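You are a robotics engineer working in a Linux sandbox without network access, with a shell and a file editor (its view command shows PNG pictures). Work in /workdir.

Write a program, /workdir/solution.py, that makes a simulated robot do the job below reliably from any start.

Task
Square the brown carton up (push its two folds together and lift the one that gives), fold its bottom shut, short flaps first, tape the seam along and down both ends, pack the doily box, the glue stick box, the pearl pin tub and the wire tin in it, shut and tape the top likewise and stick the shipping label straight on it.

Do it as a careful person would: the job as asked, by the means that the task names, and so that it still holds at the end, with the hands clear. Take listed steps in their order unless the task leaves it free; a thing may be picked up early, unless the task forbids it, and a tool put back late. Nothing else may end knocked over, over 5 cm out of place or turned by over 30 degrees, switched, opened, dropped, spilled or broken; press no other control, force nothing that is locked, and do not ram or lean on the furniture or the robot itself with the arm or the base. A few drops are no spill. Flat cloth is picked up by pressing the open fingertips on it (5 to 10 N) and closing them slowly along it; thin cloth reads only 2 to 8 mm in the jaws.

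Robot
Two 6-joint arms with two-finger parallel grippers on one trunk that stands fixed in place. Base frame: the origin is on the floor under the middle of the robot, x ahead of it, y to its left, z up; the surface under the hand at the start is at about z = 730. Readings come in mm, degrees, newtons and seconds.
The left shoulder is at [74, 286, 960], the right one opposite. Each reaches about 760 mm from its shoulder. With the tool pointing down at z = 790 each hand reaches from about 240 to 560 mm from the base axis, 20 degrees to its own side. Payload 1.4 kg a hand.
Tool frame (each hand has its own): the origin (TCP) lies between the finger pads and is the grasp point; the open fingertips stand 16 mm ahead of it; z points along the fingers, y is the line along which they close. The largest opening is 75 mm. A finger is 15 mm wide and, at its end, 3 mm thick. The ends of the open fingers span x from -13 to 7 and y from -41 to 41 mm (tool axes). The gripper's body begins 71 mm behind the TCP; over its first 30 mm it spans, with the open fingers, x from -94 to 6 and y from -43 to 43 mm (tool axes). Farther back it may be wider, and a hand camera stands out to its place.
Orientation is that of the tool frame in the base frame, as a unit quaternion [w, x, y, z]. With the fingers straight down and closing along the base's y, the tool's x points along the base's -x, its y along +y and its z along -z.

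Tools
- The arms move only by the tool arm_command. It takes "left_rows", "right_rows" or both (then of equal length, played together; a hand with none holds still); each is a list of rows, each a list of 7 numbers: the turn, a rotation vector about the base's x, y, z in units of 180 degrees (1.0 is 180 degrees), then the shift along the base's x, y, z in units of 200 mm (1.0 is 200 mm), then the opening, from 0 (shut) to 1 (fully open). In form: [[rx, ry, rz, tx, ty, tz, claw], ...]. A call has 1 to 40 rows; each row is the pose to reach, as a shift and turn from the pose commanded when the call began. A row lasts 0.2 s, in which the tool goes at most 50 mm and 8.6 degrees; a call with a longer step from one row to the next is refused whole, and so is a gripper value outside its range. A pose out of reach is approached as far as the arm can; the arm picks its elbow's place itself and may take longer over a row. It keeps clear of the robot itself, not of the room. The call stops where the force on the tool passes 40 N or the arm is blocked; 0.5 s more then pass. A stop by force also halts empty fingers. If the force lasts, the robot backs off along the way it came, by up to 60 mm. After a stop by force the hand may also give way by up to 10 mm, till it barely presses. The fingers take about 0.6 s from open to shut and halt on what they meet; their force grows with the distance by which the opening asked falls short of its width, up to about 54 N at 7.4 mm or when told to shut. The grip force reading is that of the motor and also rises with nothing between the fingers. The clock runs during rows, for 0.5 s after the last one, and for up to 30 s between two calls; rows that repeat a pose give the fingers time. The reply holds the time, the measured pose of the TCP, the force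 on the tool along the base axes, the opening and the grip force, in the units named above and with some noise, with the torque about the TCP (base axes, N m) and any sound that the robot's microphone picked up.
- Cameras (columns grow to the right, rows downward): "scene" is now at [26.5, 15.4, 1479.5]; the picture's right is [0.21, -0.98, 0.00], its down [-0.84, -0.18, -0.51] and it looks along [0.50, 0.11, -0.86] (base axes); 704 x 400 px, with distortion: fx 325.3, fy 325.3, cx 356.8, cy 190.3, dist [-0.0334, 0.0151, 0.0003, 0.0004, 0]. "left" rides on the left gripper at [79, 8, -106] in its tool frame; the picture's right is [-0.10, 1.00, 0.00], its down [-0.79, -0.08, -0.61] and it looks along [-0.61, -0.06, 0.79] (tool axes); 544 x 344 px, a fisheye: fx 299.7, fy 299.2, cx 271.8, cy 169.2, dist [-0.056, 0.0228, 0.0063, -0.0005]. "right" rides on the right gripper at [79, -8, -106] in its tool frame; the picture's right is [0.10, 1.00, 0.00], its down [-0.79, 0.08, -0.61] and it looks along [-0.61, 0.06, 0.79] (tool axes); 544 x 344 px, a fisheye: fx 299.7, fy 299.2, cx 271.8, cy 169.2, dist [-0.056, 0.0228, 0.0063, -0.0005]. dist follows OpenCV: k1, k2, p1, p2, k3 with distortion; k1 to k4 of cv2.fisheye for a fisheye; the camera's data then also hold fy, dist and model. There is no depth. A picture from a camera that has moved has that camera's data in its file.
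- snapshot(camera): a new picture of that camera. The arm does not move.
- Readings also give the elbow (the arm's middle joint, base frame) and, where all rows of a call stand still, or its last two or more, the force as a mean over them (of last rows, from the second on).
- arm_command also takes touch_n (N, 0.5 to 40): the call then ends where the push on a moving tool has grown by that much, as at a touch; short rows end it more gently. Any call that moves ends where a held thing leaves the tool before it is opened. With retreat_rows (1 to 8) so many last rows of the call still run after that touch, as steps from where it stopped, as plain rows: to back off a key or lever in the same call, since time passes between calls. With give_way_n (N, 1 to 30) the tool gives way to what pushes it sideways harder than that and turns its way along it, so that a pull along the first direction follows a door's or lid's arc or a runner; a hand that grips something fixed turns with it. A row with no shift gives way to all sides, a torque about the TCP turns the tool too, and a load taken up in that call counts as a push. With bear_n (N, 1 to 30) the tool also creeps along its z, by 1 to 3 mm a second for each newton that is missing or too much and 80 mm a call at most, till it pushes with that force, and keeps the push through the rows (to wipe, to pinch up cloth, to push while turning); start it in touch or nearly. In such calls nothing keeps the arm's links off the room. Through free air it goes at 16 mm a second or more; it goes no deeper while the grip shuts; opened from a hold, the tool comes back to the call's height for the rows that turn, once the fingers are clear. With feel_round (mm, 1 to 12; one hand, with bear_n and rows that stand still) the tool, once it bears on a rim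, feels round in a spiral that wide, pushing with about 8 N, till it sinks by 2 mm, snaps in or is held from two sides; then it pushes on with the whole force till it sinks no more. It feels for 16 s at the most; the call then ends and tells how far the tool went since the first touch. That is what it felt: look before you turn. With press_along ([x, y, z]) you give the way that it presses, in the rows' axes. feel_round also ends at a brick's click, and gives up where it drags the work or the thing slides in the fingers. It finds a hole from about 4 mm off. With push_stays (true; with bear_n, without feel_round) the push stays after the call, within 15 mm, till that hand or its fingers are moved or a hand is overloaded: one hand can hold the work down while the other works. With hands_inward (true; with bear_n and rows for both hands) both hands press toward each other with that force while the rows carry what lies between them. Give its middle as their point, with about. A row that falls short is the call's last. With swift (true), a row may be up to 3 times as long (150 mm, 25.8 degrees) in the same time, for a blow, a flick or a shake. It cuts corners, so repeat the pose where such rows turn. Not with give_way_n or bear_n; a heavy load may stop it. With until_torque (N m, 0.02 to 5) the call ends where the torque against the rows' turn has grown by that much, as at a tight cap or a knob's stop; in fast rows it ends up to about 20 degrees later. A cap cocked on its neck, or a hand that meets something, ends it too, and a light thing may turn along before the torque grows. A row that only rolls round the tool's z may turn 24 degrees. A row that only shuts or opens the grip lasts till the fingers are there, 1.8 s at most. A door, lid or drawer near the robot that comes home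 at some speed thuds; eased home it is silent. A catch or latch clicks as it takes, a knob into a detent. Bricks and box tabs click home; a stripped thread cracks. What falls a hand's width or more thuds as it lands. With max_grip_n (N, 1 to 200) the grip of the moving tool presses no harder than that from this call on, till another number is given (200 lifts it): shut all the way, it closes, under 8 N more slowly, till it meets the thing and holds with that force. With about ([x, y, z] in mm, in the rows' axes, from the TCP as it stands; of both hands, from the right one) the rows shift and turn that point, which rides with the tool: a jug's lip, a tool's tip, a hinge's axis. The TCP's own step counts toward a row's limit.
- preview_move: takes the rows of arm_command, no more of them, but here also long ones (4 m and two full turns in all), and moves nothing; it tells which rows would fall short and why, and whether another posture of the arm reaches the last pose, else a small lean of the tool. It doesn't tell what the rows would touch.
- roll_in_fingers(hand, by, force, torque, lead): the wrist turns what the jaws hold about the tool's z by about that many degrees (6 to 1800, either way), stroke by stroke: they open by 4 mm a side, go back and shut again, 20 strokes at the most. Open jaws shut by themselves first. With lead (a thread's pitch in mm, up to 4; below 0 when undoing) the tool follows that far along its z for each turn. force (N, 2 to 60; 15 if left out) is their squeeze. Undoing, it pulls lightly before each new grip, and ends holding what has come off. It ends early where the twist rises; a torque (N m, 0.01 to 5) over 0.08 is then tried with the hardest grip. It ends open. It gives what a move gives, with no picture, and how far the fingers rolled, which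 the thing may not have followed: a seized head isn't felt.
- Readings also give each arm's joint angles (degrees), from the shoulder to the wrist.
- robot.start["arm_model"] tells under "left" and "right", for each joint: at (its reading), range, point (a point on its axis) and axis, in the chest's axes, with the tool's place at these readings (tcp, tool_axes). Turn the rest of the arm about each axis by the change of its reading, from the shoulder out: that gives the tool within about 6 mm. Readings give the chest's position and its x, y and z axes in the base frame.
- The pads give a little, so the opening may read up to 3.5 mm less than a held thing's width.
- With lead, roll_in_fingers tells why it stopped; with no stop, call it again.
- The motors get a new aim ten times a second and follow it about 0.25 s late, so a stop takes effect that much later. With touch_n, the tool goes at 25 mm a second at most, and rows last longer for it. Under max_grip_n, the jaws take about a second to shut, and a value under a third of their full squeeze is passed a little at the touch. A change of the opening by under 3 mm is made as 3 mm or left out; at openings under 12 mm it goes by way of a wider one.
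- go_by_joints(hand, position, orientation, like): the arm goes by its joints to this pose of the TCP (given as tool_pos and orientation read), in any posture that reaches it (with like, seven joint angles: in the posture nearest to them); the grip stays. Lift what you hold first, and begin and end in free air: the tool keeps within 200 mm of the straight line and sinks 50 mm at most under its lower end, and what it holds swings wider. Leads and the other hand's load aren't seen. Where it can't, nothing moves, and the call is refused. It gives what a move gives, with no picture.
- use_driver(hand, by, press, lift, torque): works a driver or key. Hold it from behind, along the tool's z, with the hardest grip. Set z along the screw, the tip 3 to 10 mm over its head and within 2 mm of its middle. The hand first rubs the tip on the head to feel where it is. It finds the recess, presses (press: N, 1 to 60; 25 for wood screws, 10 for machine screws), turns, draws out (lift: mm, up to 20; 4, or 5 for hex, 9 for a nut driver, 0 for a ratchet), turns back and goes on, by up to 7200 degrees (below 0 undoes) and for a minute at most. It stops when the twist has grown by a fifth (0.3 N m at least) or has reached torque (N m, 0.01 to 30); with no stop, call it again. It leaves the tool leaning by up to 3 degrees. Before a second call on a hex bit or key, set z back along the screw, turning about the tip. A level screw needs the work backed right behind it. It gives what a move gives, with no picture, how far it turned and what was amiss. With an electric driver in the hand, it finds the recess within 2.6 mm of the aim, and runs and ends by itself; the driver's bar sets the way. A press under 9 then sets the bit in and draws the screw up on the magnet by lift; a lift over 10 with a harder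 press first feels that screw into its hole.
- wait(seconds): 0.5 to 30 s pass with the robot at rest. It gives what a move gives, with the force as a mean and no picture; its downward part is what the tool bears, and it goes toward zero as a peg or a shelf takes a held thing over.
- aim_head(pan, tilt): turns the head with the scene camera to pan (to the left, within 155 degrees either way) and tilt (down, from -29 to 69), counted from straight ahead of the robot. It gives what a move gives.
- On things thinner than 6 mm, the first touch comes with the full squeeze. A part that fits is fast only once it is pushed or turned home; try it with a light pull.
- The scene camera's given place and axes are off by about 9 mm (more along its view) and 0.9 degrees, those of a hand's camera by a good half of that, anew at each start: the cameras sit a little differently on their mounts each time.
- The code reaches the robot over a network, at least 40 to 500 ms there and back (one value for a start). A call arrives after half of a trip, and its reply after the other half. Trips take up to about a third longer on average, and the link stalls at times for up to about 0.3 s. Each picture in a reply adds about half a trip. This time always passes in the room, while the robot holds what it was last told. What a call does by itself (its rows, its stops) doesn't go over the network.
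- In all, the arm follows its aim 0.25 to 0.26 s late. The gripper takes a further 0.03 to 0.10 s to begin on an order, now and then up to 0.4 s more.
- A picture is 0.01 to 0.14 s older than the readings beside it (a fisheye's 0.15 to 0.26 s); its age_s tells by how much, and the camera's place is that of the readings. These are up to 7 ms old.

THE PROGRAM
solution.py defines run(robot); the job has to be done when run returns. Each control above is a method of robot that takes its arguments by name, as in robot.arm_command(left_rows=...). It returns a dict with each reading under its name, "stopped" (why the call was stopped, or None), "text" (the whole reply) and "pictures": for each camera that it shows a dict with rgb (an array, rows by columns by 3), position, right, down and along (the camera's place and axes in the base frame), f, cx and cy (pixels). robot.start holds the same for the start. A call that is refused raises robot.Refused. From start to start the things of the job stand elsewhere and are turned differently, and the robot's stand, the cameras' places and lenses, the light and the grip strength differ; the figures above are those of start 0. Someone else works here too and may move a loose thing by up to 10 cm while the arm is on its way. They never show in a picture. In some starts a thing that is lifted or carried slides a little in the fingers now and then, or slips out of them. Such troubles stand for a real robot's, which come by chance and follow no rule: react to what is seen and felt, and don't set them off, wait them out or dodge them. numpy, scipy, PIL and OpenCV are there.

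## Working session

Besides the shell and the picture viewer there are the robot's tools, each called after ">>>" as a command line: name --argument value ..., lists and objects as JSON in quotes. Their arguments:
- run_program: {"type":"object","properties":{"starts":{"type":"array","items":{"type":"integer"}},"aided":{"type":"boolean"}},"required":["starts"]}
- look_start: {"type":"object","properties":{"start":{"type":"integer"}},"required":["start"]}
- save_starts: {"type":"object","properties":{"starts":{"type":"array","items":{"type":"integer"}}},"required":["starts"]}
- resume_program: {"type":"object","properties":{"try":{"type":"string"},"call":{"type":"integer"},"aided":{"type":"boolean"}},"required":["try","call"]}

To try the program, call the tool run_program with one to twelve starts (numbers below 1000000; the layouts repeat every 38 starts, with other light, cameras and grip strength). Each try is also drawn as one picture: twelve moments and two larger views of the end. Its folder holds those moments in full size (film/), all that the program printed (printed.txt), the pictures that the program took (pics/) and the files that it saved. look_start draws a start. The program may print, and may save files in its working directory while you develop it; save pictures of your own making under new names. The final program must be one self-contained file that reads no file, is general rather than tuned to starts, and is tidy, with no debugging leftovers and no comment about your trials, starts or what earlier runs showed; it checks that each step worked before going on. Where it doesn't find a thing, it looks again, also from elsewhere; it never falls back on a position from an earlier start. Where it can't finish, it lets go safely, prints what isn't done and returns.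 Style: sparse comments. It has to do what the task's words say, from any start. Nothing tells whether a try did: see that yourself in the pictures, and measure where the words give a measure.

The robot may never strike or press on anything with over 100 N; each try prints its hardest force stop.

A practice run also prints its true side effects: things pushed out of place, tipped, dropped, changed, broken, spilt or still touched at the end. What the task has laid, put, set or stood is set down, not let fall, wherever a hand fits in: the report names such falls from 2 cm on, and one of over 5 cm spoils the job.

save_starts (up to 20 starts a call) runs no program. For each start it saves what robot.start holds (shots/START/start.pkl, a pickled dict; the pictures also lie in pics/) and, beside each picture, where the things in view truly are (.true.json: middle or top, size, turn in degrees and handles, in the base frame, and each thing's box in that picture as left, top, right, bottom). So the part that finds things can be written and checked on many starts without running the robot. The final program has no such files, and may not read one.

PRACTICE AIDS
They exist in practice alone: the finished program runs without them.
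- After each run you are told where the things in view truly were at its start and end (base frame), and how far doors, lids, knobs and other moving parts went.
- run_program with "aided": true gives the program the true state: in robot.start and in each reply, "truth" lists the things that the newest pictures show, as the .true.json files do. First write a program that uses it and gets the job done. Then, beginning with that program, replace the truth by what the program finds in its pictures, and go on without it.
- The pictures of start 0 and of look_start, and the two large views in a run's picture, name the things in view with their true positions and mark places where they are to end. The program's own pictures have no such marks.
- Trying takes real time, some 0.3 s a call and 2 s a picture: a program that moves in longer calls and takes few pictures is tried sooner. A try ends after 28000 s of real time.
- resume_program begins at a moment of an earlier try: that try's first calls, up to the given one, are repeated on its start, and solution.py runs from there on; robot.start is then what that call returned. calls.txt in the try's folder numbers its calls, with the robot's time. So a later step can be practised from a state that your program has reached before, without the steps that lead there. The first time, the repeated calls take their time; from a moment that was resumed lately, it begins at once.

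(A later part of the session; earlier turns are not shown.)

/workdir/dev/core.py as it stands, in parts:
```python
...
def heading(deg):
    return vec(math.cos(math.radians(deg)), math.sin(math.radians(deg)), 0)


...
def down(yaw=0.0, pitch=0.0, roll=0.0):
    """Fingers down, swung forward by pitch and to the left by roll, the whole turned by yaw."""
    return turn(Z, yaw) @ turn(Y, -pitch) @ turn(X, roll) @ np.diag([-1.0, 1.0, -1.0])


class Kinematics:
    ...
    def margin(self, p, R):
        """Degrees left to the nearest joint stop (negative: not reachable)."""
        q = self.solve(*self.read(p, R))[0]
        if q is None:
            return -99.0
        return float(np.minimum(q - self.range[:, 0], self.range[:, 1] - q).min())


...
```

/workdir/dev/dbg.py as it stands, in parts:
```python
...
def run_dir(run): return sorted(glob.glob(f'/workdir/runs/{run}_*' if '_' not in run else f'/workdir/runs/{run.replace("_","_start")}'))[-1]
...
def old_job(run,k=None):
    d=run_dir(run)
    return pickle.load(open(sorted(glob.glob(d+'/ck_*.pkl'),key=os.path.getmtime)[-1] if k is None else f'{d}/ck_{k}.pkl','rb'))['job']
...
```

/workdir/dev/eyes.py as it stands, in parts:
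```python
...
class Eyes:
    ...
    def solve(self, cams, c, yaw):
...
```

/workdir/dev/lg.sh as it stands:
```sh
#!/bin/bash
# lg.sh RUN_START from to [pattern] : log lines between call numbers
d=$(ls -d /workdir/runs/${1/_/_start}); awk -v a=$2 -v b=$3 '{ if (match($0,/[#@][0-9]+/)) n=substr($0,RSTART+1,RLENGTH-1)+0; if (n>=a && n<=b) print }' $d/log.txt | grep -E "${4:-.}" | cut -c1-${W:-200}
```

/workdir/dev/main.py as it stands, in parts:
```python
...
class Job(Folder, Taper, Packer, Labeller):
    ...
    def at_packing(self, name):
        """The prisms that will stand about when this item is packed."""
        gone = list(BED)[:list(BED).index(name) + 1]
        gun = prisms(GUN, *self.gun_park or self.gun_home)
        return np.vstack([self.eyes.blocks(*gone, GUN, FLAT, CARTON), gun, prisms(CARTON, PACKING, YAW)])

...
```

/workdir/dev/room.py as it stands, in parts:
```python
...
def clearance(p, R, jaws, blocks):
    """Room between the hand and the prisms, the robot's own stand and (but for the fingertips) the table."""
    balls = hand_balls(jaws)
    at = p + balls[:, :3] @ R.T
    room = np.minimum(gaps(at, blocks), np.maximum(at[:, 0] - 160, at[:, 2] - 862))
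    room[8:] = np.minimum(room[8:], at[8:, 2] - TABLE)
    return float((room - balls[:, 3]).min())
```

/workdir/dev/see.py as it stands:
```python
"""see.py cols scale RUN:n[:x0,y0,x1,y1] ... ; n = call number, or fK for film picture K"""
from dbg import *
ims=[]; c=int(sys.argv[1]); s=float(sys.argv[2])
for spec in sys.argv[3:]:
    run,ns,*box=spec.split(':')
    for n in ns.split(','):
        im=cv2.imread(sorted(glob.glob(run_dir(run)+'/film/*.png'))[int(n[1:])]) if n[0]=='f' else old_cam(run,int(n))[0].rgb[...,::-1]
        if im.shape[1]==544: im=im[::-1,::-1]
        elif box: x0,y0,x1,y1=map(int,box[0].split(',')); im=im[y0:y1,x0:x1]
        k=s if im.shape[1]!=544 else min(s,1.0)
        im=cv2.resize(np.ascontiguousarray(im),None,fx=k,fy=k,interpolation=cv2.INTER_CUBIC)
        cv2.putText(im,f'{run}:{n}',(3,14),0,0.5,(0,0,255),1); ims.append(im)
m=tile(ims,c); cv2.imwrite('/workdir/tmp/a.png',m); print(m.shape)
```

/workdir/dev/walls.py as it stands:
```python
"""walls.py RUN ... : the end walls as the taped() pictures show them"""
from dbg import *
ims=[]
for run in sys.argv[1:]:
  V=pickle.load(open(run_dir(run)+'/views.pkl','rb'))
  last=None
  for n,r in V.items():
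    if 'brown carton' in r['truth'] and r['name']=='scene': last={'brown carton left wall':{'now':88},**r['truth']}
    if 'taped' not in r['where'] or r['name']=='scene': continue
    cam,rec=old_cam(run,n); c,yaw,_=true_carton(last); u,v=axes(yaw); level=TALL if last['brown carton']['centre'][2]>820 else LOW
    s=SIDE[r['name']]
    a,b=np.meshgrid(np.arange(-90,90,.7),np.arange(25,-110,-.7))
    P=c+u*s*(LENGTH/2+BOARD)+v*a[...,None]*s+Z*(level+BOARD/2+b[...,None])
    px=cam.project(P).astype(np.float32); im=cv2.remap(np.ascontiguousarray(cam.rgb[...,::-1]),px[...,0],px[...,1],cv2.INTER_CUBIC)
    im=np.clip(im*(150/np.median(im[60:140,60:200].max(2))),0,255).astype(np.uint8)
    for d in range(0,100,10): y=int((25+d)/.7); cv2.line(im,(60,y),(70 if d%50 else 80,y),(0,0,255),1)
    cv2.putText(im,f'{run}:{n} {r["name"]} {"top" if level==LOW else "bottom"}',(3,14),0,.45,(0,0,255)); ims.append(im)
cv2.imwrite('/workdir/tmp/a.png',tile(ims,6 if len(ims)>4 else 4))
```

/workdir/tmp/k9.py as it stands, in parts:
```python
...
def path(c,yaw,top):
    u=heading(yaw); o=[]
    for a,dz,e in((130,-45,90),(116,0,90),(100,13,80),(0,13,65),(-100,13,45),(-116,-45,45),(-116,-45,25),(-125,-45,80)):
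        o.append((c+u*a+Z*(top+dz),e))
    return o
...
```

View /workdir/tmp/a.png

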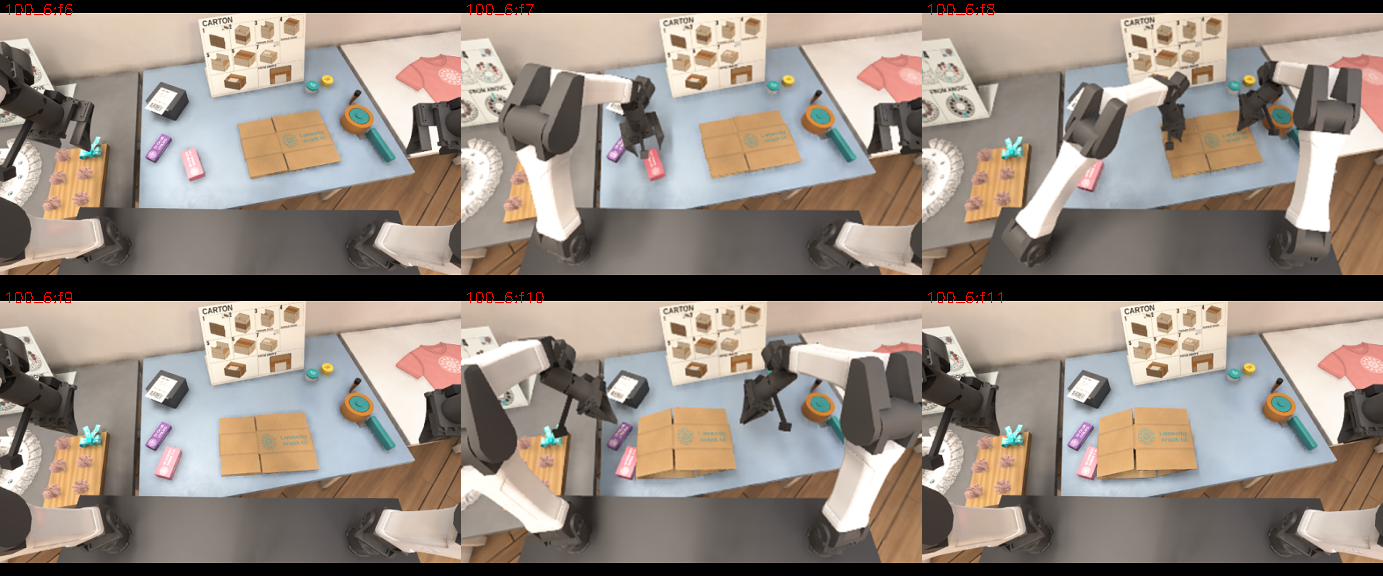

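```bash
cd /workdir/dev; for r in 100_6 100_7 100_8 100_9 100_10 100_11 097_0 097_1 097_4 097_5; do echo $r; ./lg.sh $r 60 135 'square_up:(117|118|129|132|136)|arc' | sed 's/<square:123//; s/<square_up//; s/{.touch_n.: 6}//; s/stopped in row//' | cut -c1-135; done
```

```text
100_6
  #89 touch_down:51:117  L [365.8  98.  754.1] F[ 1.7  0.6 -0.1] o0.0   9 (left hand): touch [line] 
  #90 touch_down:51:117  R [ 404.  -303.2  750.7] F[ 1.8 -0.9  1. ] o9.8   9 (right hand): touch [line] 
  #91 square_up:118  L [367.2  74.3 755.1] F[-1.3 13.1  4.9] o0.0 R [ 401.6 -276.9  752.7] F[  2.  -11.    1.6] o9.0   
  #92 arc:125:129  L [365.9  74.  755.1] F[-1.2 10.7  3.7] o0.0 R [ 400.  -245.   838.1] F[ 2.2 -9.7  4.9] o9.0   
  #93 arc:125:132  L [365.5  75.1 754.3] F[2.7 8.  8.3] o0.0 R [ 391.4 -142.3  885.4] F[ 3.1 -2.5 -0.2] o9.4   
  #95 square_up:136  R [383.5 -50.9 843.4] F[ 0.9 -0.6  1.5] o9.8   
100_7
  #85 touch_down:51:117  L [352.9 105.6 742.1] F[0.5 0.  0.2] o0.0   9 (left hand): touch [line] 
  #86 touch_down:51:117  R [ 372.4 -305.3  749.5] F[ 2.2 -1.6  0. ] o10.1   7 (right hand): touch [line] 
  #87 square_up:118  L [354.5  80.3 742.5] F[ 1.6 10.8  2.2] o0.0 R [ 371.9 -276.7  750.8] F[  2.9 -11.5   1.8] o9.4   
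  #88 arc:125:129  L [352.4  80.2 742.5] F[-1.6 10.9  4.5] o0.0 R [ 375.  -243.6  834.9] F[  2.9 -12.    6.6] o9.4   
  #89 arc:125:132  L [352.3  81.  741.7] F[-0.8  6.1  5.3] o0.0 R [ 367.6 -129.7  889.2] F[-1.7 -2.   4.4] o10.1   
  #91 square_up:136  R [361.5 -33.  852.4] F[-2.4 -0.9  3.4] o10.1   
100_8
  #89 touch_down:51:117  L [392.7 156.7 751.7] F[1.3 0.1 0.1] o0.0   9 (left hand): touch [line] 
  #90 touch_down:51:117  R [ 389.8 -254.6  751.4] F[-0.2 -1.1  0.6] o10.0   7 (right hand): touch [line] 
  #91 square_up:118  L [391.3 131.1 752.5] F[ 2.8 10.   1.5] o0.0 R [ 389.3 -228.8  751.9] F[  2.  -10.9   5.4] o9.3   
  #92 arc:125:129  L [389.9 128.4 752.3] F[ 0.4 12.5  5.6] o0.0 R [ 390.1 -197.8  836.9] F[ -0.3 -10.1   4.4] o9.5   
  #93 arc:125:132  L [390.8 130.  751.5] F[2.7 6.1 7.5] o0.0 R [391.2 -89.1 888.7] F[-2.2 -2.2  3.1] o10.1   
  #95 square_up:136  R [394.    4.4 850.2] F[-2.8 -1.6  4.1] o10.1   
100_9
  #103 touch_down:51:117  L [390.  103.5 742.2] F[ 1.5  0.3 -0.1] o0.0   10 (left hand): touch [line] 
  #104 touch_down:51:117  R [ 365.9 -300.   749.8] F[ 1.7 -0.9  0. ] o9.9   7 (right hand): touch [line] 
  #105 square_up:118  L [388.6  79.2 742.8] F[ 2.  10.9  2.9] o0.0 R [ 368.3 -274.4  749.5] F[-2.4 -8.8  4.7] o9.2   
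  #106 arc:125:129  L [385.6  78.5 742.9] F[ 4.2 10.1  3.1] o0.0 R [ 376.1 -243.8  833.5] F[  0. -13.   5.] o9.2   
  #107 arc:125:132  L [385.7  80.1 742. ] F[-0.9  6.3  5.1] o0.0 R [ 381.5 -132.4  885.4] F[-1.1 -1.6  4.5] o9.9   
  #109 square_up:136  R [387.5 -40.1 847.5] F[-1.5 -3.2  3.6] o9.9   
100_10
  #89 touch_down:51:117  L [354.  117.6 760.8] F[ 0.8  0.4 -0.1] o0.0   3 (left hand): touch [line] 
  #90 touch_down:51:117  R [ 405.3 -283.6  750.4] F[ 2.4 -1.9  1.3] o10.1   8 (right hand): touch [line] 
  #91 square_up:118  L [358.4  98.8 760.5] F[ 1.1 -0.6 -0.1] o0.0 R [ 404.1 -278.3  749.9] F[-2.6 -0.6  1.1] o10.1   8 (right hand): th
!! #91 Upset  8 (right hand): the force on the tool passed its limit at 40 N (the readings are from after the square_up:118
  #99 touch_down:51:117  L [353.4 116.3 740. ] F[-0.4  0.3 -0.9] o0.0   9 (left hand): touch [line] {'stops so far': '1, the hardest at
  #100 touch_down:51:117  R [ 408.4 -282.1  750.5] F[1.  0.  0.4] o9.9   8 (right hand): touch [line] {'stops so far': '1, the hardest 
  #101 square_up:118  L [351.8 109.8 740.9] F[-2.   0.4  1.5] o0.0 R [ 404.7 -260.9  750. ] F[ 0.4 -0.4  0. ] o9.9   8 (left hand): the
!! #101 Upset  8 (left hand): the force on the tool passed its limit at 40 N (the readings are from after the  square_up:118
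  #118 touch_down:51:117  L [345.4 120.3 739.6] F[-0.3  0.7  0.2] o0.0   9 (left hand): touch [line] {'stops so far': '2, the hardest a
  #119 touch_down:51:117  R [ 405.4 -278.6  750.3] F[ 1.1 -0.9  0.5] o10.4   8 (right hand): touch [line] {'stops so far': '2, the hard
  #120 square_up:118  L [343.2 115.7 741.1] F[-0.1  0.9  0.8] o0.0 R [ 400.7 -255.5  751.1] F[-2.3  0.3  0.4] o10.4   9 (left hand): th
!! #120 Upset  9 (left hand): the force on the tool passed its limit at 48 N (the readings are from after the  square_up:118
100_11
  #103 touch_down:51:117  L [372.  154.8 747.4] F[0.4 0.7 0.1] o0.0   9 (left hand): touch [line] 
  #104 touch_down:51:117  R [ 405.7 -253.5  750.5] F[ 2.4 -0.8 -0.7] o9.0   8 (right hand): touch [line] 
  #105 square_up:118  L [371.9 130.7 747.8] F[-2.4  8.3  1. ] o0.0 R [ 402.6 -226.8  750. ] F[-0.5 -9.2  1.9] o8.4   
  #106 arc:125:129  L [366.4 129.1 748.1] F[-3.4 10.9  3.7] o0.0 R [ 406.5 -196.7  832.5] F[  1.1 -12.1   5.4] o8.4   
  #107 arc:125:132  L [366.8 130.4 747.3] F[-0.3  5.   5. ] o0.0 R [395.8 -87.6 885. ] F[ 1.8 -0.9  4.6] o9.0   
  #109 square_up:136  R [389.3   3.3 844.7] F[-2.  -2.4  3.8] o9.0   
097_0
  #76 touch_down:51:117  L [373.  103.  742.5] F[ 0.   0.8 -0.1] o0.0   9 (left hand): touch [line] 
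  #77 touch_down:51:117  R [ 351.2 -295.1  749.8] F[ 0.7 -0.8  0.4] o9.9   7 (right hand): touch [line] 
  #78 square_up:118  L [371.   79.6 743.3] F[ 2.5 14.3  5. ] o0.0 R [ 351.8 -270.5  750.2] F[-1.4 -9.2  2.9] o9.3   
  #79 arc:125:129  L [370.   78.8 743.2] F[ 1.2 12.4  5.6] o0.0 R [ 356.9 -241.4  833. ] F[  1.  -12.4   7.5] o9.3   
  #80 arc:125:132  L [370.2  80.1 742.9] F[-0.2  7.5  5.2] o0.0 R [ 362.3 -135.4  884.1] F[ 0.  -2.1  1.8] o9.9   
  #82 square_up:136  R [370.2 -41.6 843.6] F[-3.2 -3.3  4.2] o10.2   
097_1
  #89 touch_down:51:117  L [374.8 107.7 744.4] F[1.2 0.2 0.5] o0.0   9 (left hand): touch [line] 
  #90 touch_down:51:117  R [ 379.9 -297.5  753.9] F[ 2.5 -1.6  0.1] o9.9   7 (right hand): touch [line] 
  #91 square_up:118  L [374.   82.6 745.2] F[ 0.9 12.   3.6] o0.0 R [ 377.7 -272.1  754.2] F[ -2.  -10.6   4.9] o9.3   
  #92 arc:125:129  L [367.7  82.7 745.4] F[ 1.3 11.8  5.9] o0.0 R [ 379.3 -240.7  837.2] F[  1.1 -14.9   7.4] o9.0   
  #93 arc:125:132  L [367.7  84.2 744.8] F[1.3 5.3 5.9] o0.0 R [ 377.8 -125.6  893.8] F[ 0.3 -1.3  2.7] o9.9   
  #95 square_up:136  R [374.7 -32.5 855.5] F[-2.  -3.7  7.4] o9.9   
097_4
  #89 touch_down:51:117  L [370.  111.9 746.4] F[-0.5  0.6  1.3] o0.0   10 (left hand): touch [line] 
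  #90 touch_down:51:117  R [ 389.4 -288.6  749.3] F[ 2.2 -1.2  1. ] o9.9   8 (right hand): touch [line] 
  #91 square_up:118  L [370.4  87.5 747.3] F[-1.6 10.6  2.7] o0.0 R [ 387.2 -264.5  749. ] F[ -0.3 -12.    2.7] o9.2   
  #92 arc:125:129  L [369.4  86.4 747.5] F[ 2.3 12.5  5.3] o0.0 R [ 388.5 -237.   829. ] F[  0.8 -13.1   6.1] o9.2   
  #93 arc:125:132  L [369.2  88.1 746.6] F[1.8 6.7 7.2] o0.0 R [ 383.3 -120.8  884.4] F[-0.4 -1.7  3.5] o9.9   
  #95 square_up:136  R [377.6 -31.8 844.5] F[-1.9 -5.5  9.4] o9.9   
097_5
  #102 touch_down:51:117  L [387.3 110.7 747.5] F[ 1.6  0.6 -0.6] o0.0   9 (left hand): touch [line] 
  #103 touch_down:51:117  R [ 362.6 -301.9  749. ] F[ 1.4 -0.4 -0.4] o10.0   8 (right hand): touch [line] 
  #104 square_up:118  L [384.9  86.2 748.1] F[2.  7.2 0.1] o0.0 R [ 364.3 -275.   749.9] F[-1.1 -9.8  3.2] o9.2   
  #105 arc:125:129  L [382.6  84.7 748.2] F[1.1 9.5 0.9] o0.0 R [ 370.2 -244.9  834.4] F[ -0.4 -10.5   3.6] o9.6   
  #106 arc:125:132  L [383.2  86.  747.3] F[-0.4  4.2  3.2] o0.0 R [ 375.1 -134.6  886.9] F[-3.8 -2.4  3.4] o10.0   
  #108 square_up:136  R [380.9 -37.8 849.7] F[-1.6  0.2  2.1] o10.0   
```

```bash
cd /workdir/dev; W=210 ./lg.sh 100_9 156 200 | grep -v "view:36\|locate [dgpw]" | head -42; echo; W=210 ./lg.sh 100_11 161 178 | grep -v "view:36" | head -30
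```

```text
  #156 fold:186<shut:247  L [388.4  23.6 943.8] F[3.5 1.6 4.1] o0.0 R [330.6 -47.8 876.7] F[-3.8 -2.8 13.3] o70.8   
  ~ fold left True 45 -16 [1.5 1.1 1.8] [3.5 1.6 4.1]
  #157 fold:186<shut:247  L [380.6  17.8 910.4] F[-2.9  3.7 14.7] o0.0 R [329.  -49.8 874.9] F[-2.3  1.2 12. ] o71.0   
  ~ fold left True 90 -11 [-0.1 -0.9  0. ] [-2.9  3.7 14.7]
  #158 shut:248<shut_flaps:141 {'seconds': 2} L [380.6  17.8 910.4] F[-1.8  3.  14. ] o0.0 R [329.  -49.8 874.9] F[-2.2  0.8 12.9] o71.0   
  #159 shut:249<shut_flaps:141  L [ 422.3   53.3 1032.8] F[-1.6  0.1 -1.8] o0.0 R [284.4 -88.2 996.6] F[ 0.5  0.6 -0.2] o69.9   
  #160 home:74<shut_flaps:142  L [ 276.2  404.4 1005.5] F[-1.  -1.6 -1.4] o0.0 R [ 273.4 -442.2  995.2] F[-0.5 -0.1 -0.9] o69.9   
@161 carton [418.1 -50.6] -44.5 skew 86.1 [90. 90. 58. 62.] agree 0.82 err [3.1 2.1] 0.5 -1.2 | c[362, -101, 846] y-45 t90 bbf=50 fbf=52 lbf=89 lw=87 rbf=91 0.1s
== 4 getting the tape gun ready call 161 t268 | c[362, -101, 846] y-45 t90 bbf=50 fbf=52 lbf=89 lw=87 rbf=91
@162 locate tape gun worth 0.87 [ 437.8 -482.6   21.6] err [1.8 2.4] 0.6 0.4s
@162 parking (array([ 455.9, -495.7,  730. ]), 56) 0.2s
  #164 take_gun:59<turn_gun:151  R [ 392.8 -527.2  814.5] F[-0.6  0.1  1.8] o69.9   
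@166 confirm tape gun  err [3.  3.4] 0.6
  #167 take_gun:62<turn_gun:151 {'touch_n': 15} R [ 389.5 -522.4  757. ] F[-0.8  0.3  0.8] o55.9   
  #168 take_gun:66<turn_gun:151 {'max_grip_n': 200} R [ 389.  -522.6  756.5] F[-0.2  0.2  1.8] o21.8   
  #169 take_gun:74<turn_gun:151  R [ 396.5 -524.5  827.9] F[-0.1 -0.1 -5.6] o21.4   
  #170 lay_gun:79<turn_gun:152  R [ 442.2 -558.6  829.9] F[-2.1  2.5 -3. ] o21.2   
  #171 lay_gun:80<turn_gun:152  R [ 447.  -556.   789.4] F[ 1.1 -2.6  5.8] o21.4   
  #172 lay_gun:82<turn_gun:152 {'touch_n': 15} R [ 447.6 -556.8  787.1] F[-1.7  1.9  2.8] o21.4  stopped in row 5 (right hand): touch [line] 
  #173 let_go:90<lay_gun:83  R [ 452.  -560.3  791.4] F[-0.6 -0.5 -4.1] o21.4   
  #174 let_go:91<lay_gun:83 {'max_grip_n': 200} R [ 454.5 -562.4  793.7] F[ 0.9 -2.  -0.1] o55.4   
  #175 let_go:92<lay_gun:83  R [ 454.9 -562.3  882.4] F[-2.   1.6 -0.5] o55.4   
  #176 home:74<turn_gun:153  R [ 283.5 -444.  1003.6] F[ 2.1 -1.1  1.9] o55.4   
== 5 taping the bottom call 176 t290 | c[362, -101, 846] y-45 t90 bbf=50 fbf=52 lbf=89 lw=87 rbf=91
@177 carton [418.1 -50.6] -44.4 skew 86.1 [90.  90.  58.  63.5] agree 0.82 err [3.1 2.1] 0.6 -1.2 | c[362, -101, 846] y-45 t90 bbf=50 fbf=52 lbf=89 lw=87 rbf=91 0.1s
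@178 locate tape gun worth 0.76 [ 469.3 -504.5   57.1] err [1.3 3.5] 2.1 0.4s
  #179 take_gun:59<tape_seam:163  R [ 465.3 -565.8  825.6] F[-4.3  3.5  0.1] o70.3   
@181 confirm tape gun  err [1.5 3.3] 1.0
  #182 take_gun:62<tape_seam:163 {'touch_n': 15} R [ 457.4 -559.3  770. ] F[-1.7  0.1 -0.1] o54.4   
!! #182 Upset the hand met something over the gun's handle take_gun:64<tape_seam:163
  #183 withdraw:35<attempt:17 {'max_grip_n': 200} L [ 272.9  403.4 1004.1] F[1.2 0.5 0.7] o12.0 R [ 466.8 -563.2  780.3] F[-1.4  2.4  0.4] o66.4   
  #184 withdraw:36<attempt:17  L [ 272.9  403.4 1004.1] F[0.7 0.7 0.7] o12.0 R [ 462.7 -569.4  830.6] F[ 0.7 -0.7 -1.4] o66.4   
  #185 home:74<withdraw:38  R [ 278.9 -445.2 1006. ] F[ 2.7 -1.6  0.3] o66.4   
@186 carton [418.2 -50.6] -44.3 skew 86.1 [90.  90.  58.2 62.8] agree 0.82 err [3.1 2.1] 0.7 -1.2 | c[362, -101, 846] y-45 t90 bbf=50 fbf=52 lbf=89 lw=87 rbf=91 0.1s
@187 locate tape gun worth 0.74 [ 469.6 -504.7   56.9] err [1.6 3.3] 1.9 0.4s
  #188 take_gun:59<tape_seam:163  R [ 465.8 -562.5  822.9] F[ 1.9 -1.   1.1] o69.3   
@190 confirm tape gun  err [1.7 3.2] 0.8
  #191 take_gun:62<tape_seam:163 {'touch_n': 15} R [ 457.  -561.8  769.6] F[ 0.6 -0.5 -0.3] o54.6   
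!! #191 Upset the hand met something over the gun's handle take_gun:64<tape_seam:163
  #192 withdraw:35<attempt:17 {'max_grip_n': 200} L [ 269.5  402.2 1003.1] F[-0.8 -0.9 -0.9] o23.9 R [ 465.  -566.8  779.5] F[-2.2  2.6  0.2] o66.8   
  #193 withdraw:36<attempt:17  L [ 269.5  402.3 1003.1] F[ 0.6 -0.3  0.2] o23.9 R [ 461.2 -572.5  830.4] F[-0.5 -0.3 -0.2] o66.8   
  #194 home:74<withdraw:38  L [ 275.9  404.4 1005. ] F[0.4 0.4 0. ] o23.9 R [ 279.5 -443.7 1005.6] F[ 1.  -0.7  1.3] o66.8   

  #161 home:74<shut_flaps:142  L [ 282.3  398.6 1002.2] F[-1.6 -1.4 -1.4] o0.0 R [ 272.1 -430.5  993.2] F[-1.  -0.6  1.2] o71.5   
@162 carton [421.4 -57.6] -43.6 skew 85.8 [90.  90.  52.8 29.8] agree 0.76 err [ 6.1 -2.7] 0.4 -1.4 | c[363, -104, 846] y-44 t90 bbf=50 fbf=53 lbf=89 lw=87 rbf=91 0.1s
== 4 getting the tape gun ready call 162 t273 | c[363, -104, 846] y-44 t90 bbf=50 fbf=53 lbf=89 lw=87 rbf=91
@163 locate tape gun worth 0.84 [ 438.9 -415.2   21.8] err [ 2.9 -0.2] 0.8 0.4s
@163 parking (array([ 462.1, -429.6,  730. ]), 64) 0.2s
@164 locate doily box worth 0.96 [299.8 239.6 165.1] err [5.8 0.6] -1.9 0.1s
@164 locate glue stick box worth 0.89 [ 337.1  341.9 -172. ] err [6.1 1.9] 0.0 0.1s
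@164 locate pearl pin tub worth 0.88 [ 336.  -303.8    0. ] err [ 3.  -1.8] 0.0 0.0s
@164 locate wire tin worth 0.81 [ 683.5 -309.6    0. ] err [ 6.5 -4.6] 0.0 0.0s
@165 locate glue stick box worth 0.89 [ 337.6  341.9 -172.4] err [6.6 1.9] -0.4 0.1s
  #166 take:41<relocate:124  L [334.1 332.8 799.3] F[-1.9  0.6  0.9] o75.0   
@168 confirm glue stick box  err [1.9 0.2] -0.1
  #169 take:46<relocate:124 {'touch_n': 12} L [327.  334.3 752.8] F[-1.1 -0.5  0.6] o62.0   
  #170 take:47<relocate:124 {'touch_n': 12} L [325.8 337.1 751.4] F[-0.9 -0.4  1.3] o62.0   
  #171 take:50<relocate:124 {'max_grip_n': 7} L [327.1 337.3 751.3] F[ 0.3 -0.2  0. ] o39.6   
  #172 take:51<relocate:124 {'max_grip_n': 18} L [327.1 337.3 751.3] F[ 1.2  0.2 -0.5] o39.4   
  #173 take:57<relocate:124  L [328.5 329.  775.8] F[ 0.3  0.5 -2.3] o39.4   
@173 spot (array([300., 352., 730.]), 12.247923486154823, 25) 0.3s
  ? #174 set_down:107<relocate:126 margin 24 gap 999 plate 6
  #174 set_down:107<relocate:126  L [303.  338.1 776.2] F[ 2.6 -0.6 -1.6] o39.4   {'left hand out of reach, approached as far as the arm can': "row 3 (row 3: the arm would meet the robot's body; short by 6.0 mm
!! #174 Upset out of reach set_down:107<relocate:126
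  #175 withdraw:28<attempt:17  L [325.2 338.3 776.6] F[-0.4  0.1 -1.1] o39.4   
  #176 set_down:107<withdraw:29  L [325.6 339.  767.3] F[0.7 0.  1. ] o39.4   
  #177 set_down:108<withdraw:29 {'touch_n': 6} L [325.1 338.4 751.2] F[-0.5 -0.1  0.1] o39.4  stopped in row 5 (left hand): touch [line] 
  #178 set_down:109<withdraw:29 {'max_grip_n': 200} L [326.1 338.6 751.7] F[-0.3  0.3  0.4] o62.3   
```

```bash
cd /workdir/dev; W=200 ./lg.sh 100_7 64 70 | grep -v "view:36"; W=150 ./lg.sh 100_7 387 440 'carton|HEARD|tape:1[34]|confirm|expect' | sed 's/draw:118<//'; python3 walls.py 100_7
```

```text
@64 locate doily box worth 0.97 [ 323.   127.4 -130.6] err [ 4.  -0.6] -0.6 0.0s
@64 locate glue stick box worth 0.91 [ 338.5  321.6 -173.5] err [4.5 1.6] -0.5 0.0s
@64 locate pearl pin tub worth 0.89 [ 530.7 -248.8    0. ] err [ 3.7 -3.8] 0.0 0.0s
@64 locate wire tin worth 0.82 [ 623.2 -347.9    0. ] err [ 5.2 -4.9] 0.0 0.0s
@65 locate doily box worth 0.97 [ 322.7  127.4 -130. ] err [ 3.7 -0.6] 0.0 0.0s
  #66 take:41<relocate:124  L [334.5 147.5 805.8] F[-0.7 -1.1  0.8] o75.0   
!! #68 Upset the doily box has moved confirm:121<take:42
@68 confirm doily box the doily box has moved err [ 75.7 -42.6] 5.0
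  #69 withdraw:35<attempt:17 {'max_grip_n': 200} L [334.4 146.8 806.2] F[-1.2  0.3  0.7] o75.0 R [ 272.4 -439.   998.6] F[-1.2 -0.9 -0.8] o75.0   
  #70 withdraw:36<attempt:17  L [334.3 148.5 860.3] F[-1.4  0.9 -0.3] o75.0 R [ 272.5 -439.   998.6] F[-0.6  0.3 -0.4] o75.0   
@387 carton [433.4 -58.7] -45.8 skew 90.0 [90.  90.  59.2 66. ] agree 0.59 err [ 6.5 -4.4] 1.2 -2.7 | c[477, -3, 777] y-47 t90 bbf=90 btf=53 fbf=90 ft
@387 carton [433.2 -59. ] -45.9 skew 90.2 [90.  90.  60.2 66. ] agree 0.59 err [ 6.4 -4.6] 1.1 -2.5 | c[477, -3, 777] y-47 t90 bbf=90 btf=53 fbf=90 ft
  #390 view:36<confirm:112 {'seconds': 0.5} L [ 279.9  407.  1002.2] F[-1.3  1.3  0.3] o0.0 R [ 436.5 -575.1  816.4] F[-1.4  2.5  0.7] o71.8   
@391 confirm tape gun  err [ 1.  -3.1] 1.0
@397 expect [ 1.7  0.9 -0.6] c[477, -3, 777] y-47 t90 bbf=90 btf=53 fbf=90 ftf=50 lbf=90 ltf=89 lw=87 rbf=90 rtf=92
  #404 HEARD rip draw:117<tape:127
  #405 HEARD rip draw:117<tape:128
  #406 HEARD rip, rip draw:117<tape:129
  #407 tape:131<tape_seam:164  L [437.1  29.1 879.6] F[-2.4  0.5  0.2] o0.0   
  #408 tape:132<tape_seam:164  L [434.9  34.4 833.1] F[-0.2  2.5 19.2] o0.0   
  #409 bear:58<tape:133 {'seconds': 0.5} L [434.8  34.4 833.1] F[-1.3  2.4 18.2] o0.0 R [ 432.4  -68.3 1049.1] F[ 2.1 -1.5  2.8] o21.9   
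  #410 bear:62<tape:133  L [434.8  34.4 833.1] F[-0.9  2.3 18.6] o0.0   
  #411 bear:58<tape:133 {'seconds': 0.5} L [434.8  34.3 833.1] F[-0.7  2.9 18.4] o0.0 R [ 432.4  -68.3 1049.1] F[1.  0.8 2.8] o21.9   
  #412 HEARD rip, rip, rip, rip draw:117<tape:134
  #412 draw:117<tape:134  L [434.8  34.3 833.1] F[-0.8  2.7 19.7] o0.0 R [ 307.1   59.1 1029.5] F[ 1.1 -1.1  3.4] o21.9   
  #413 draw:117<tape:137  L [434.8  34.2 833.2] F[ 0.2  2.  19.3] o0.0 R [233.1 134.  948.2] F[-0.9  0.4 -3.5] o21.9   
  #414 HEARD snap, rip draw:117<tape:138
  #414 draw:117<tape:138  L [432.9  34.7 832.4] F[ 2.3  0.2 20. ] o0.0 R [237.2 128.  947.9] F[-6.5  4.7 -2.7] o21.9   
  #415 HEARD rip, snap, rip draw:117<tape:139
  #415 draw:117<tape:139  L [432.9  34.6 832.3] F[ 3.1  1.  18.4] o0.0 R [237.3 129.6 924.9] F[-4.8  3.9 -2.6] o21.9   
  #416 draw:117<tape:142  L [433.3  34.5 832.6] F[ 0.4  1.5 17.1] o0.0 R [250.5 118.7 940.3] F[-4.   3.2 -3.2] o21.9   
  #417 draw:117<tape:142  L [433.3  34.4 832.6] F[ 2.3  1.3 18.1] o0.0 R [261.9 107.4 953.1] F[-3.9  4.5 -5.4] o21.9   
  #418 HEARD snap draw:117<tape:142
  #418 draw:117<tape:142  L [433.4  34.4 832.6] F[ 1.3  1.5 18.2] o0.0 R [272.8  96.3 964.9] F[-5.9  6.2 -2.2] o21.9   
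  #419 draw:117<tape:142  L [433.4  34.4 832.6] F[ 1.1  1.1 19.3] o0.0 R [286.2  84.2 974.8] F[-4.7  5.9 -4.7] o21.9   
  #420 draw:117<tape:143  L [434.8  34.  833.3] F[ 0.2  3.4 18. ] o0.0 R [270.2  99.3 974.4] F[-0.2 -0.6 -3.3] o21.9   
  #421 tape:144<tape_seam:164  L [ 280.8  406.4 1001.4] F[-0.9 -0.6 -1.6] o0.0   
  #422 tape:145<tape_seam:164  R [ 580.1 -228.9 1103.8] F[ 0.1  0.  -5. ] o21.9   
@431 carton [434.1 -58.8] -44.8 skew 90.4 [90. 90. 90. 90.] agree 0.66 err [ 6.2 -3.5] 2.2 -2.3 | c[478, -4, 777] y-47 t90 bbf=90 btf=90 fbf=90 ftf=90
```

View /workdir/tmp/a.png

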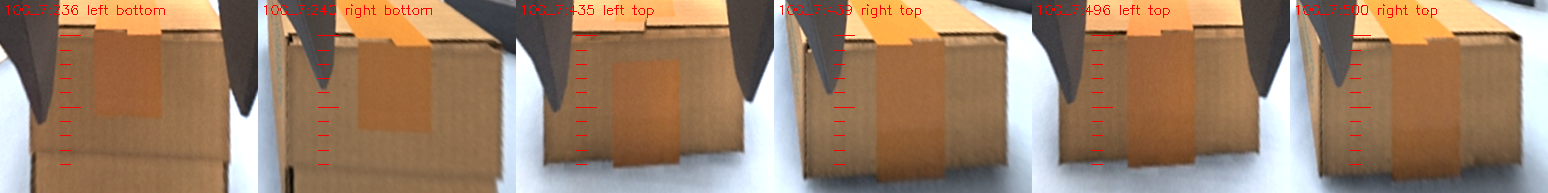

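```bash
cd /workdir/dev; cat > ../tmp/t1.py <<'E'
import sys; sys.path.insert(0,'/workdir/dev')
from dbg import *
j=old_job('100_11',4); j.gun_park=(vec(462,-430,730),64)
j.eyes.places[GLUE]=vec(337,342,730),-172.0; j.eyes.places[DOILIES]=vec(300,240,730),165.
print({k:(v[0][:2],round(v[1])) for k,v in j.eyes.places.items()})
kin=j.rig.kin['left']; print(kin.range.T)
c,yaw=j.eyes.places[GLUE]; B=j.at_packing(GLUE)
for way in (yaw,yaw+180):
  for pitch in (-25,-15,-3,2,7,15,20):
    R=down(way,pitch); p=c+heading(way)*17+Z*23
    print(way,pitch,round(kin.margin(p,R)),round(kin.margin(p+Z*45,R)),kin.solve(p,R)[0],[round(clearance(p+Z*up,R,62,B)) for up in (0,45)],[round(clearance(p,R,62,B[k:k+1])) for k in range(len(B))])
E
python3 ../tmp/t1.py
```

```text
{'tape gun': (array([ 439.1, -415.4]), 21), 'shipping label': (array([486.1, 342.5]), -90), 'poster': (array([634.9, -24.9]), 11), 'doily box': (array([300., 240.]), 165), 'glue stick box': (array([337., 342.]), -172), 'pearl pin tub': (array([ 335.7, -303.7]), 0), 'wire tin': (array([ 682.7, -309.2]), 0), 'carton': (array([421.4, -57.6]), -44)}
[[-148.   -88.    20.8  -88.     2.  -118. ]
 [ 173.   118.   175.    88.   178.   118. ]]
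-172.0 -25 -60 -60 [ -9.2  22.1 171.1 -38.2  89.5 178.9] [4, 31] [18, 18, 18, 18, 18, 18, 4, 18, 18, 18, 18, 18, 18]
-172.0 -15 -60 -59 [ -9.   14.5 162.6 -12.1  89.7 179. ] [13, 31] [27, 27, 27, 27, 27, 27, 13, 27, 27, 27, 27, 27, 27]
-172.0 -3 -59 -59 [ -8.9  15.4 150.8  10.8  90.  179.1] [17, 31] [36, 36, 36, 36, 36, 36, 17, 36, 36, 36, 36, 36, 36]
-172.0 2 -59 -59 [ -8.8  17.4 145.7  18.9  90.  179.2] [18, 33] [38, 38, 38, 38, 38, 38, 18, 38, 38, 38, 38, 38, 38]
-172.0 7 -59 -59 [ -8.8  20.1 140.5  26.5  90.1 179.2] [19, 34] [38, 38, 38, 38, 38, 38, 19, 38, 38, 38, 38, 38, 38]
-172.0 15 -59 -59 [ -8.7  25.2 131.9  37.9  90.2 179.3] [20, 37] [25, 24, 37, 37, 37, 37, 20, 37, 37, 37, 37, 37, 37]
-172.0 20 -59 -59 [ -8.7  28.8 126.5  44.7  90.2 179.4] [15, 39] [16, 15, 37, 37, 37, 37, 21, 37, 37, 37, 37, 37, 37]
8.0 -25 21 15 [-8.4 56.2 85.4 63.4 90.2 -0.4] [-33, -7] [-22, -33, 20, 20, 20, 20, 20, 20, 20, 20, 20, 20, 20]
8.0 -15 35 28 [-8.5 46.9 98.3 49.9 90.1 -0.4] [-22, 9] [-15, -22, 27, 27, 27, 27, 27, 27, 27, 27, 27, 27, 27]
8.0 -3 52 43 [ -8.5  36.7 112.8  33.4  90.   -0.5] [-16, 24] [-3, -16, 36, 36, 36, 36, 36, 36, 36, 36, 36, 36, 36]
8.0 2 57 50 [ -8.5  32.9 118.7  26.4  90.   -0.5] [-9, 26] [1, -9, 38, 38, 38, 38, 38, 38, 38, 38, 38, 38, 38]
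8.0 7 52 54 [ -8.6  29.3 124.4  19.3  89.9  -0.5] [-2, 28] [6, -2, 38, 38, 38, 38, 37, 38, 38, 38, 38, 38, 38]
8.0 15 43 45 [ -8.6  24.4 133.3   7.3  89.9  -0.6] [8, 32] [15, 8, 37, 37, 37, 37, 35, 37, 37, 37, 37, 37, 37]
8.0 20 37 40 [ -8.6  21.8 138.7  -0.6  89.8  -0.6] [14, 35] [22, 14, 37, 37, 37, 37, 33, 37, 37, 37, 37, 37, 37]
```

```bash
cd /workdir/dev; python3 see.py 3 2.4 100_9:162,178:400,70,590,290 100_9:166,181; python3 - <<'E'
from dbg import *
V=pickle.load(open(run_dir('100_9')+'/views.pkl','rb'))
for n in (162,166,178,181,187): print(n,V[n]['truth'].get('teal tape gun'),V[n]['truth'].get('wire tin',{}).get('centre'))
E
```

```text
(1056, 1632, 3)
162 {'name': 'teal tape gun', 'centre': [436.0, -485.0, 759.0], 'size': [307.0, 125.0, 58.0], 'yaw': 21.0, 'tilt': 0, 'foot_top_z': [730.0, 788.0], 'handles': [[355.0, -535.0, 759.0]]} [581.0, -337.0, 743.0]
166 {'name': 'teal tape gun', 'centre': [436.0, -485.0, 759.0], 'size': [307.0, 125.0, 58.0], 'yaw': 21.0, 'tilt': 0, 'foot_top_z': [730.0, 788.0], 'handles': [[355.0, -535.0, 759.0]]} [581.0, -337.0, 743.0]
178 {'name': 'teal tape gun', 'centre': [468.0, -508.0, 759.0], 'size': [307.0, 125.0, 58.0], 'yaw': 55.0, 'tilt': 0, 'foot_top_z': [730.0, 788.0], 'handles': [[429.0, -594.0, 759.0]]} [581.0, -337.0, 743.0]
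181 {'name': 'teal tape gun', 'centre': [468.0, -508.0, 759.0], 'size': [307.0, 125.0, 58.0], 'yaw': 55.0, 'tilt': 0, 'foot_top_z': [730.0, 788.0], 'handles': [[429.0, -594.0, 759.0]]} [581.0, -337.0, 743.0]
187 {'name': 'teal tape gun', 'centre': [468.0, -508.0, 759.0], 'size': [307.0, 125.0, 58.0], 'yaw': 55.0, 'tilt': 0, 'foot_top_z': [730.0, 788.0], 'handles': [[429.0, -594.0, 759.0]]} [581.0, -337.0, 743.0]
```

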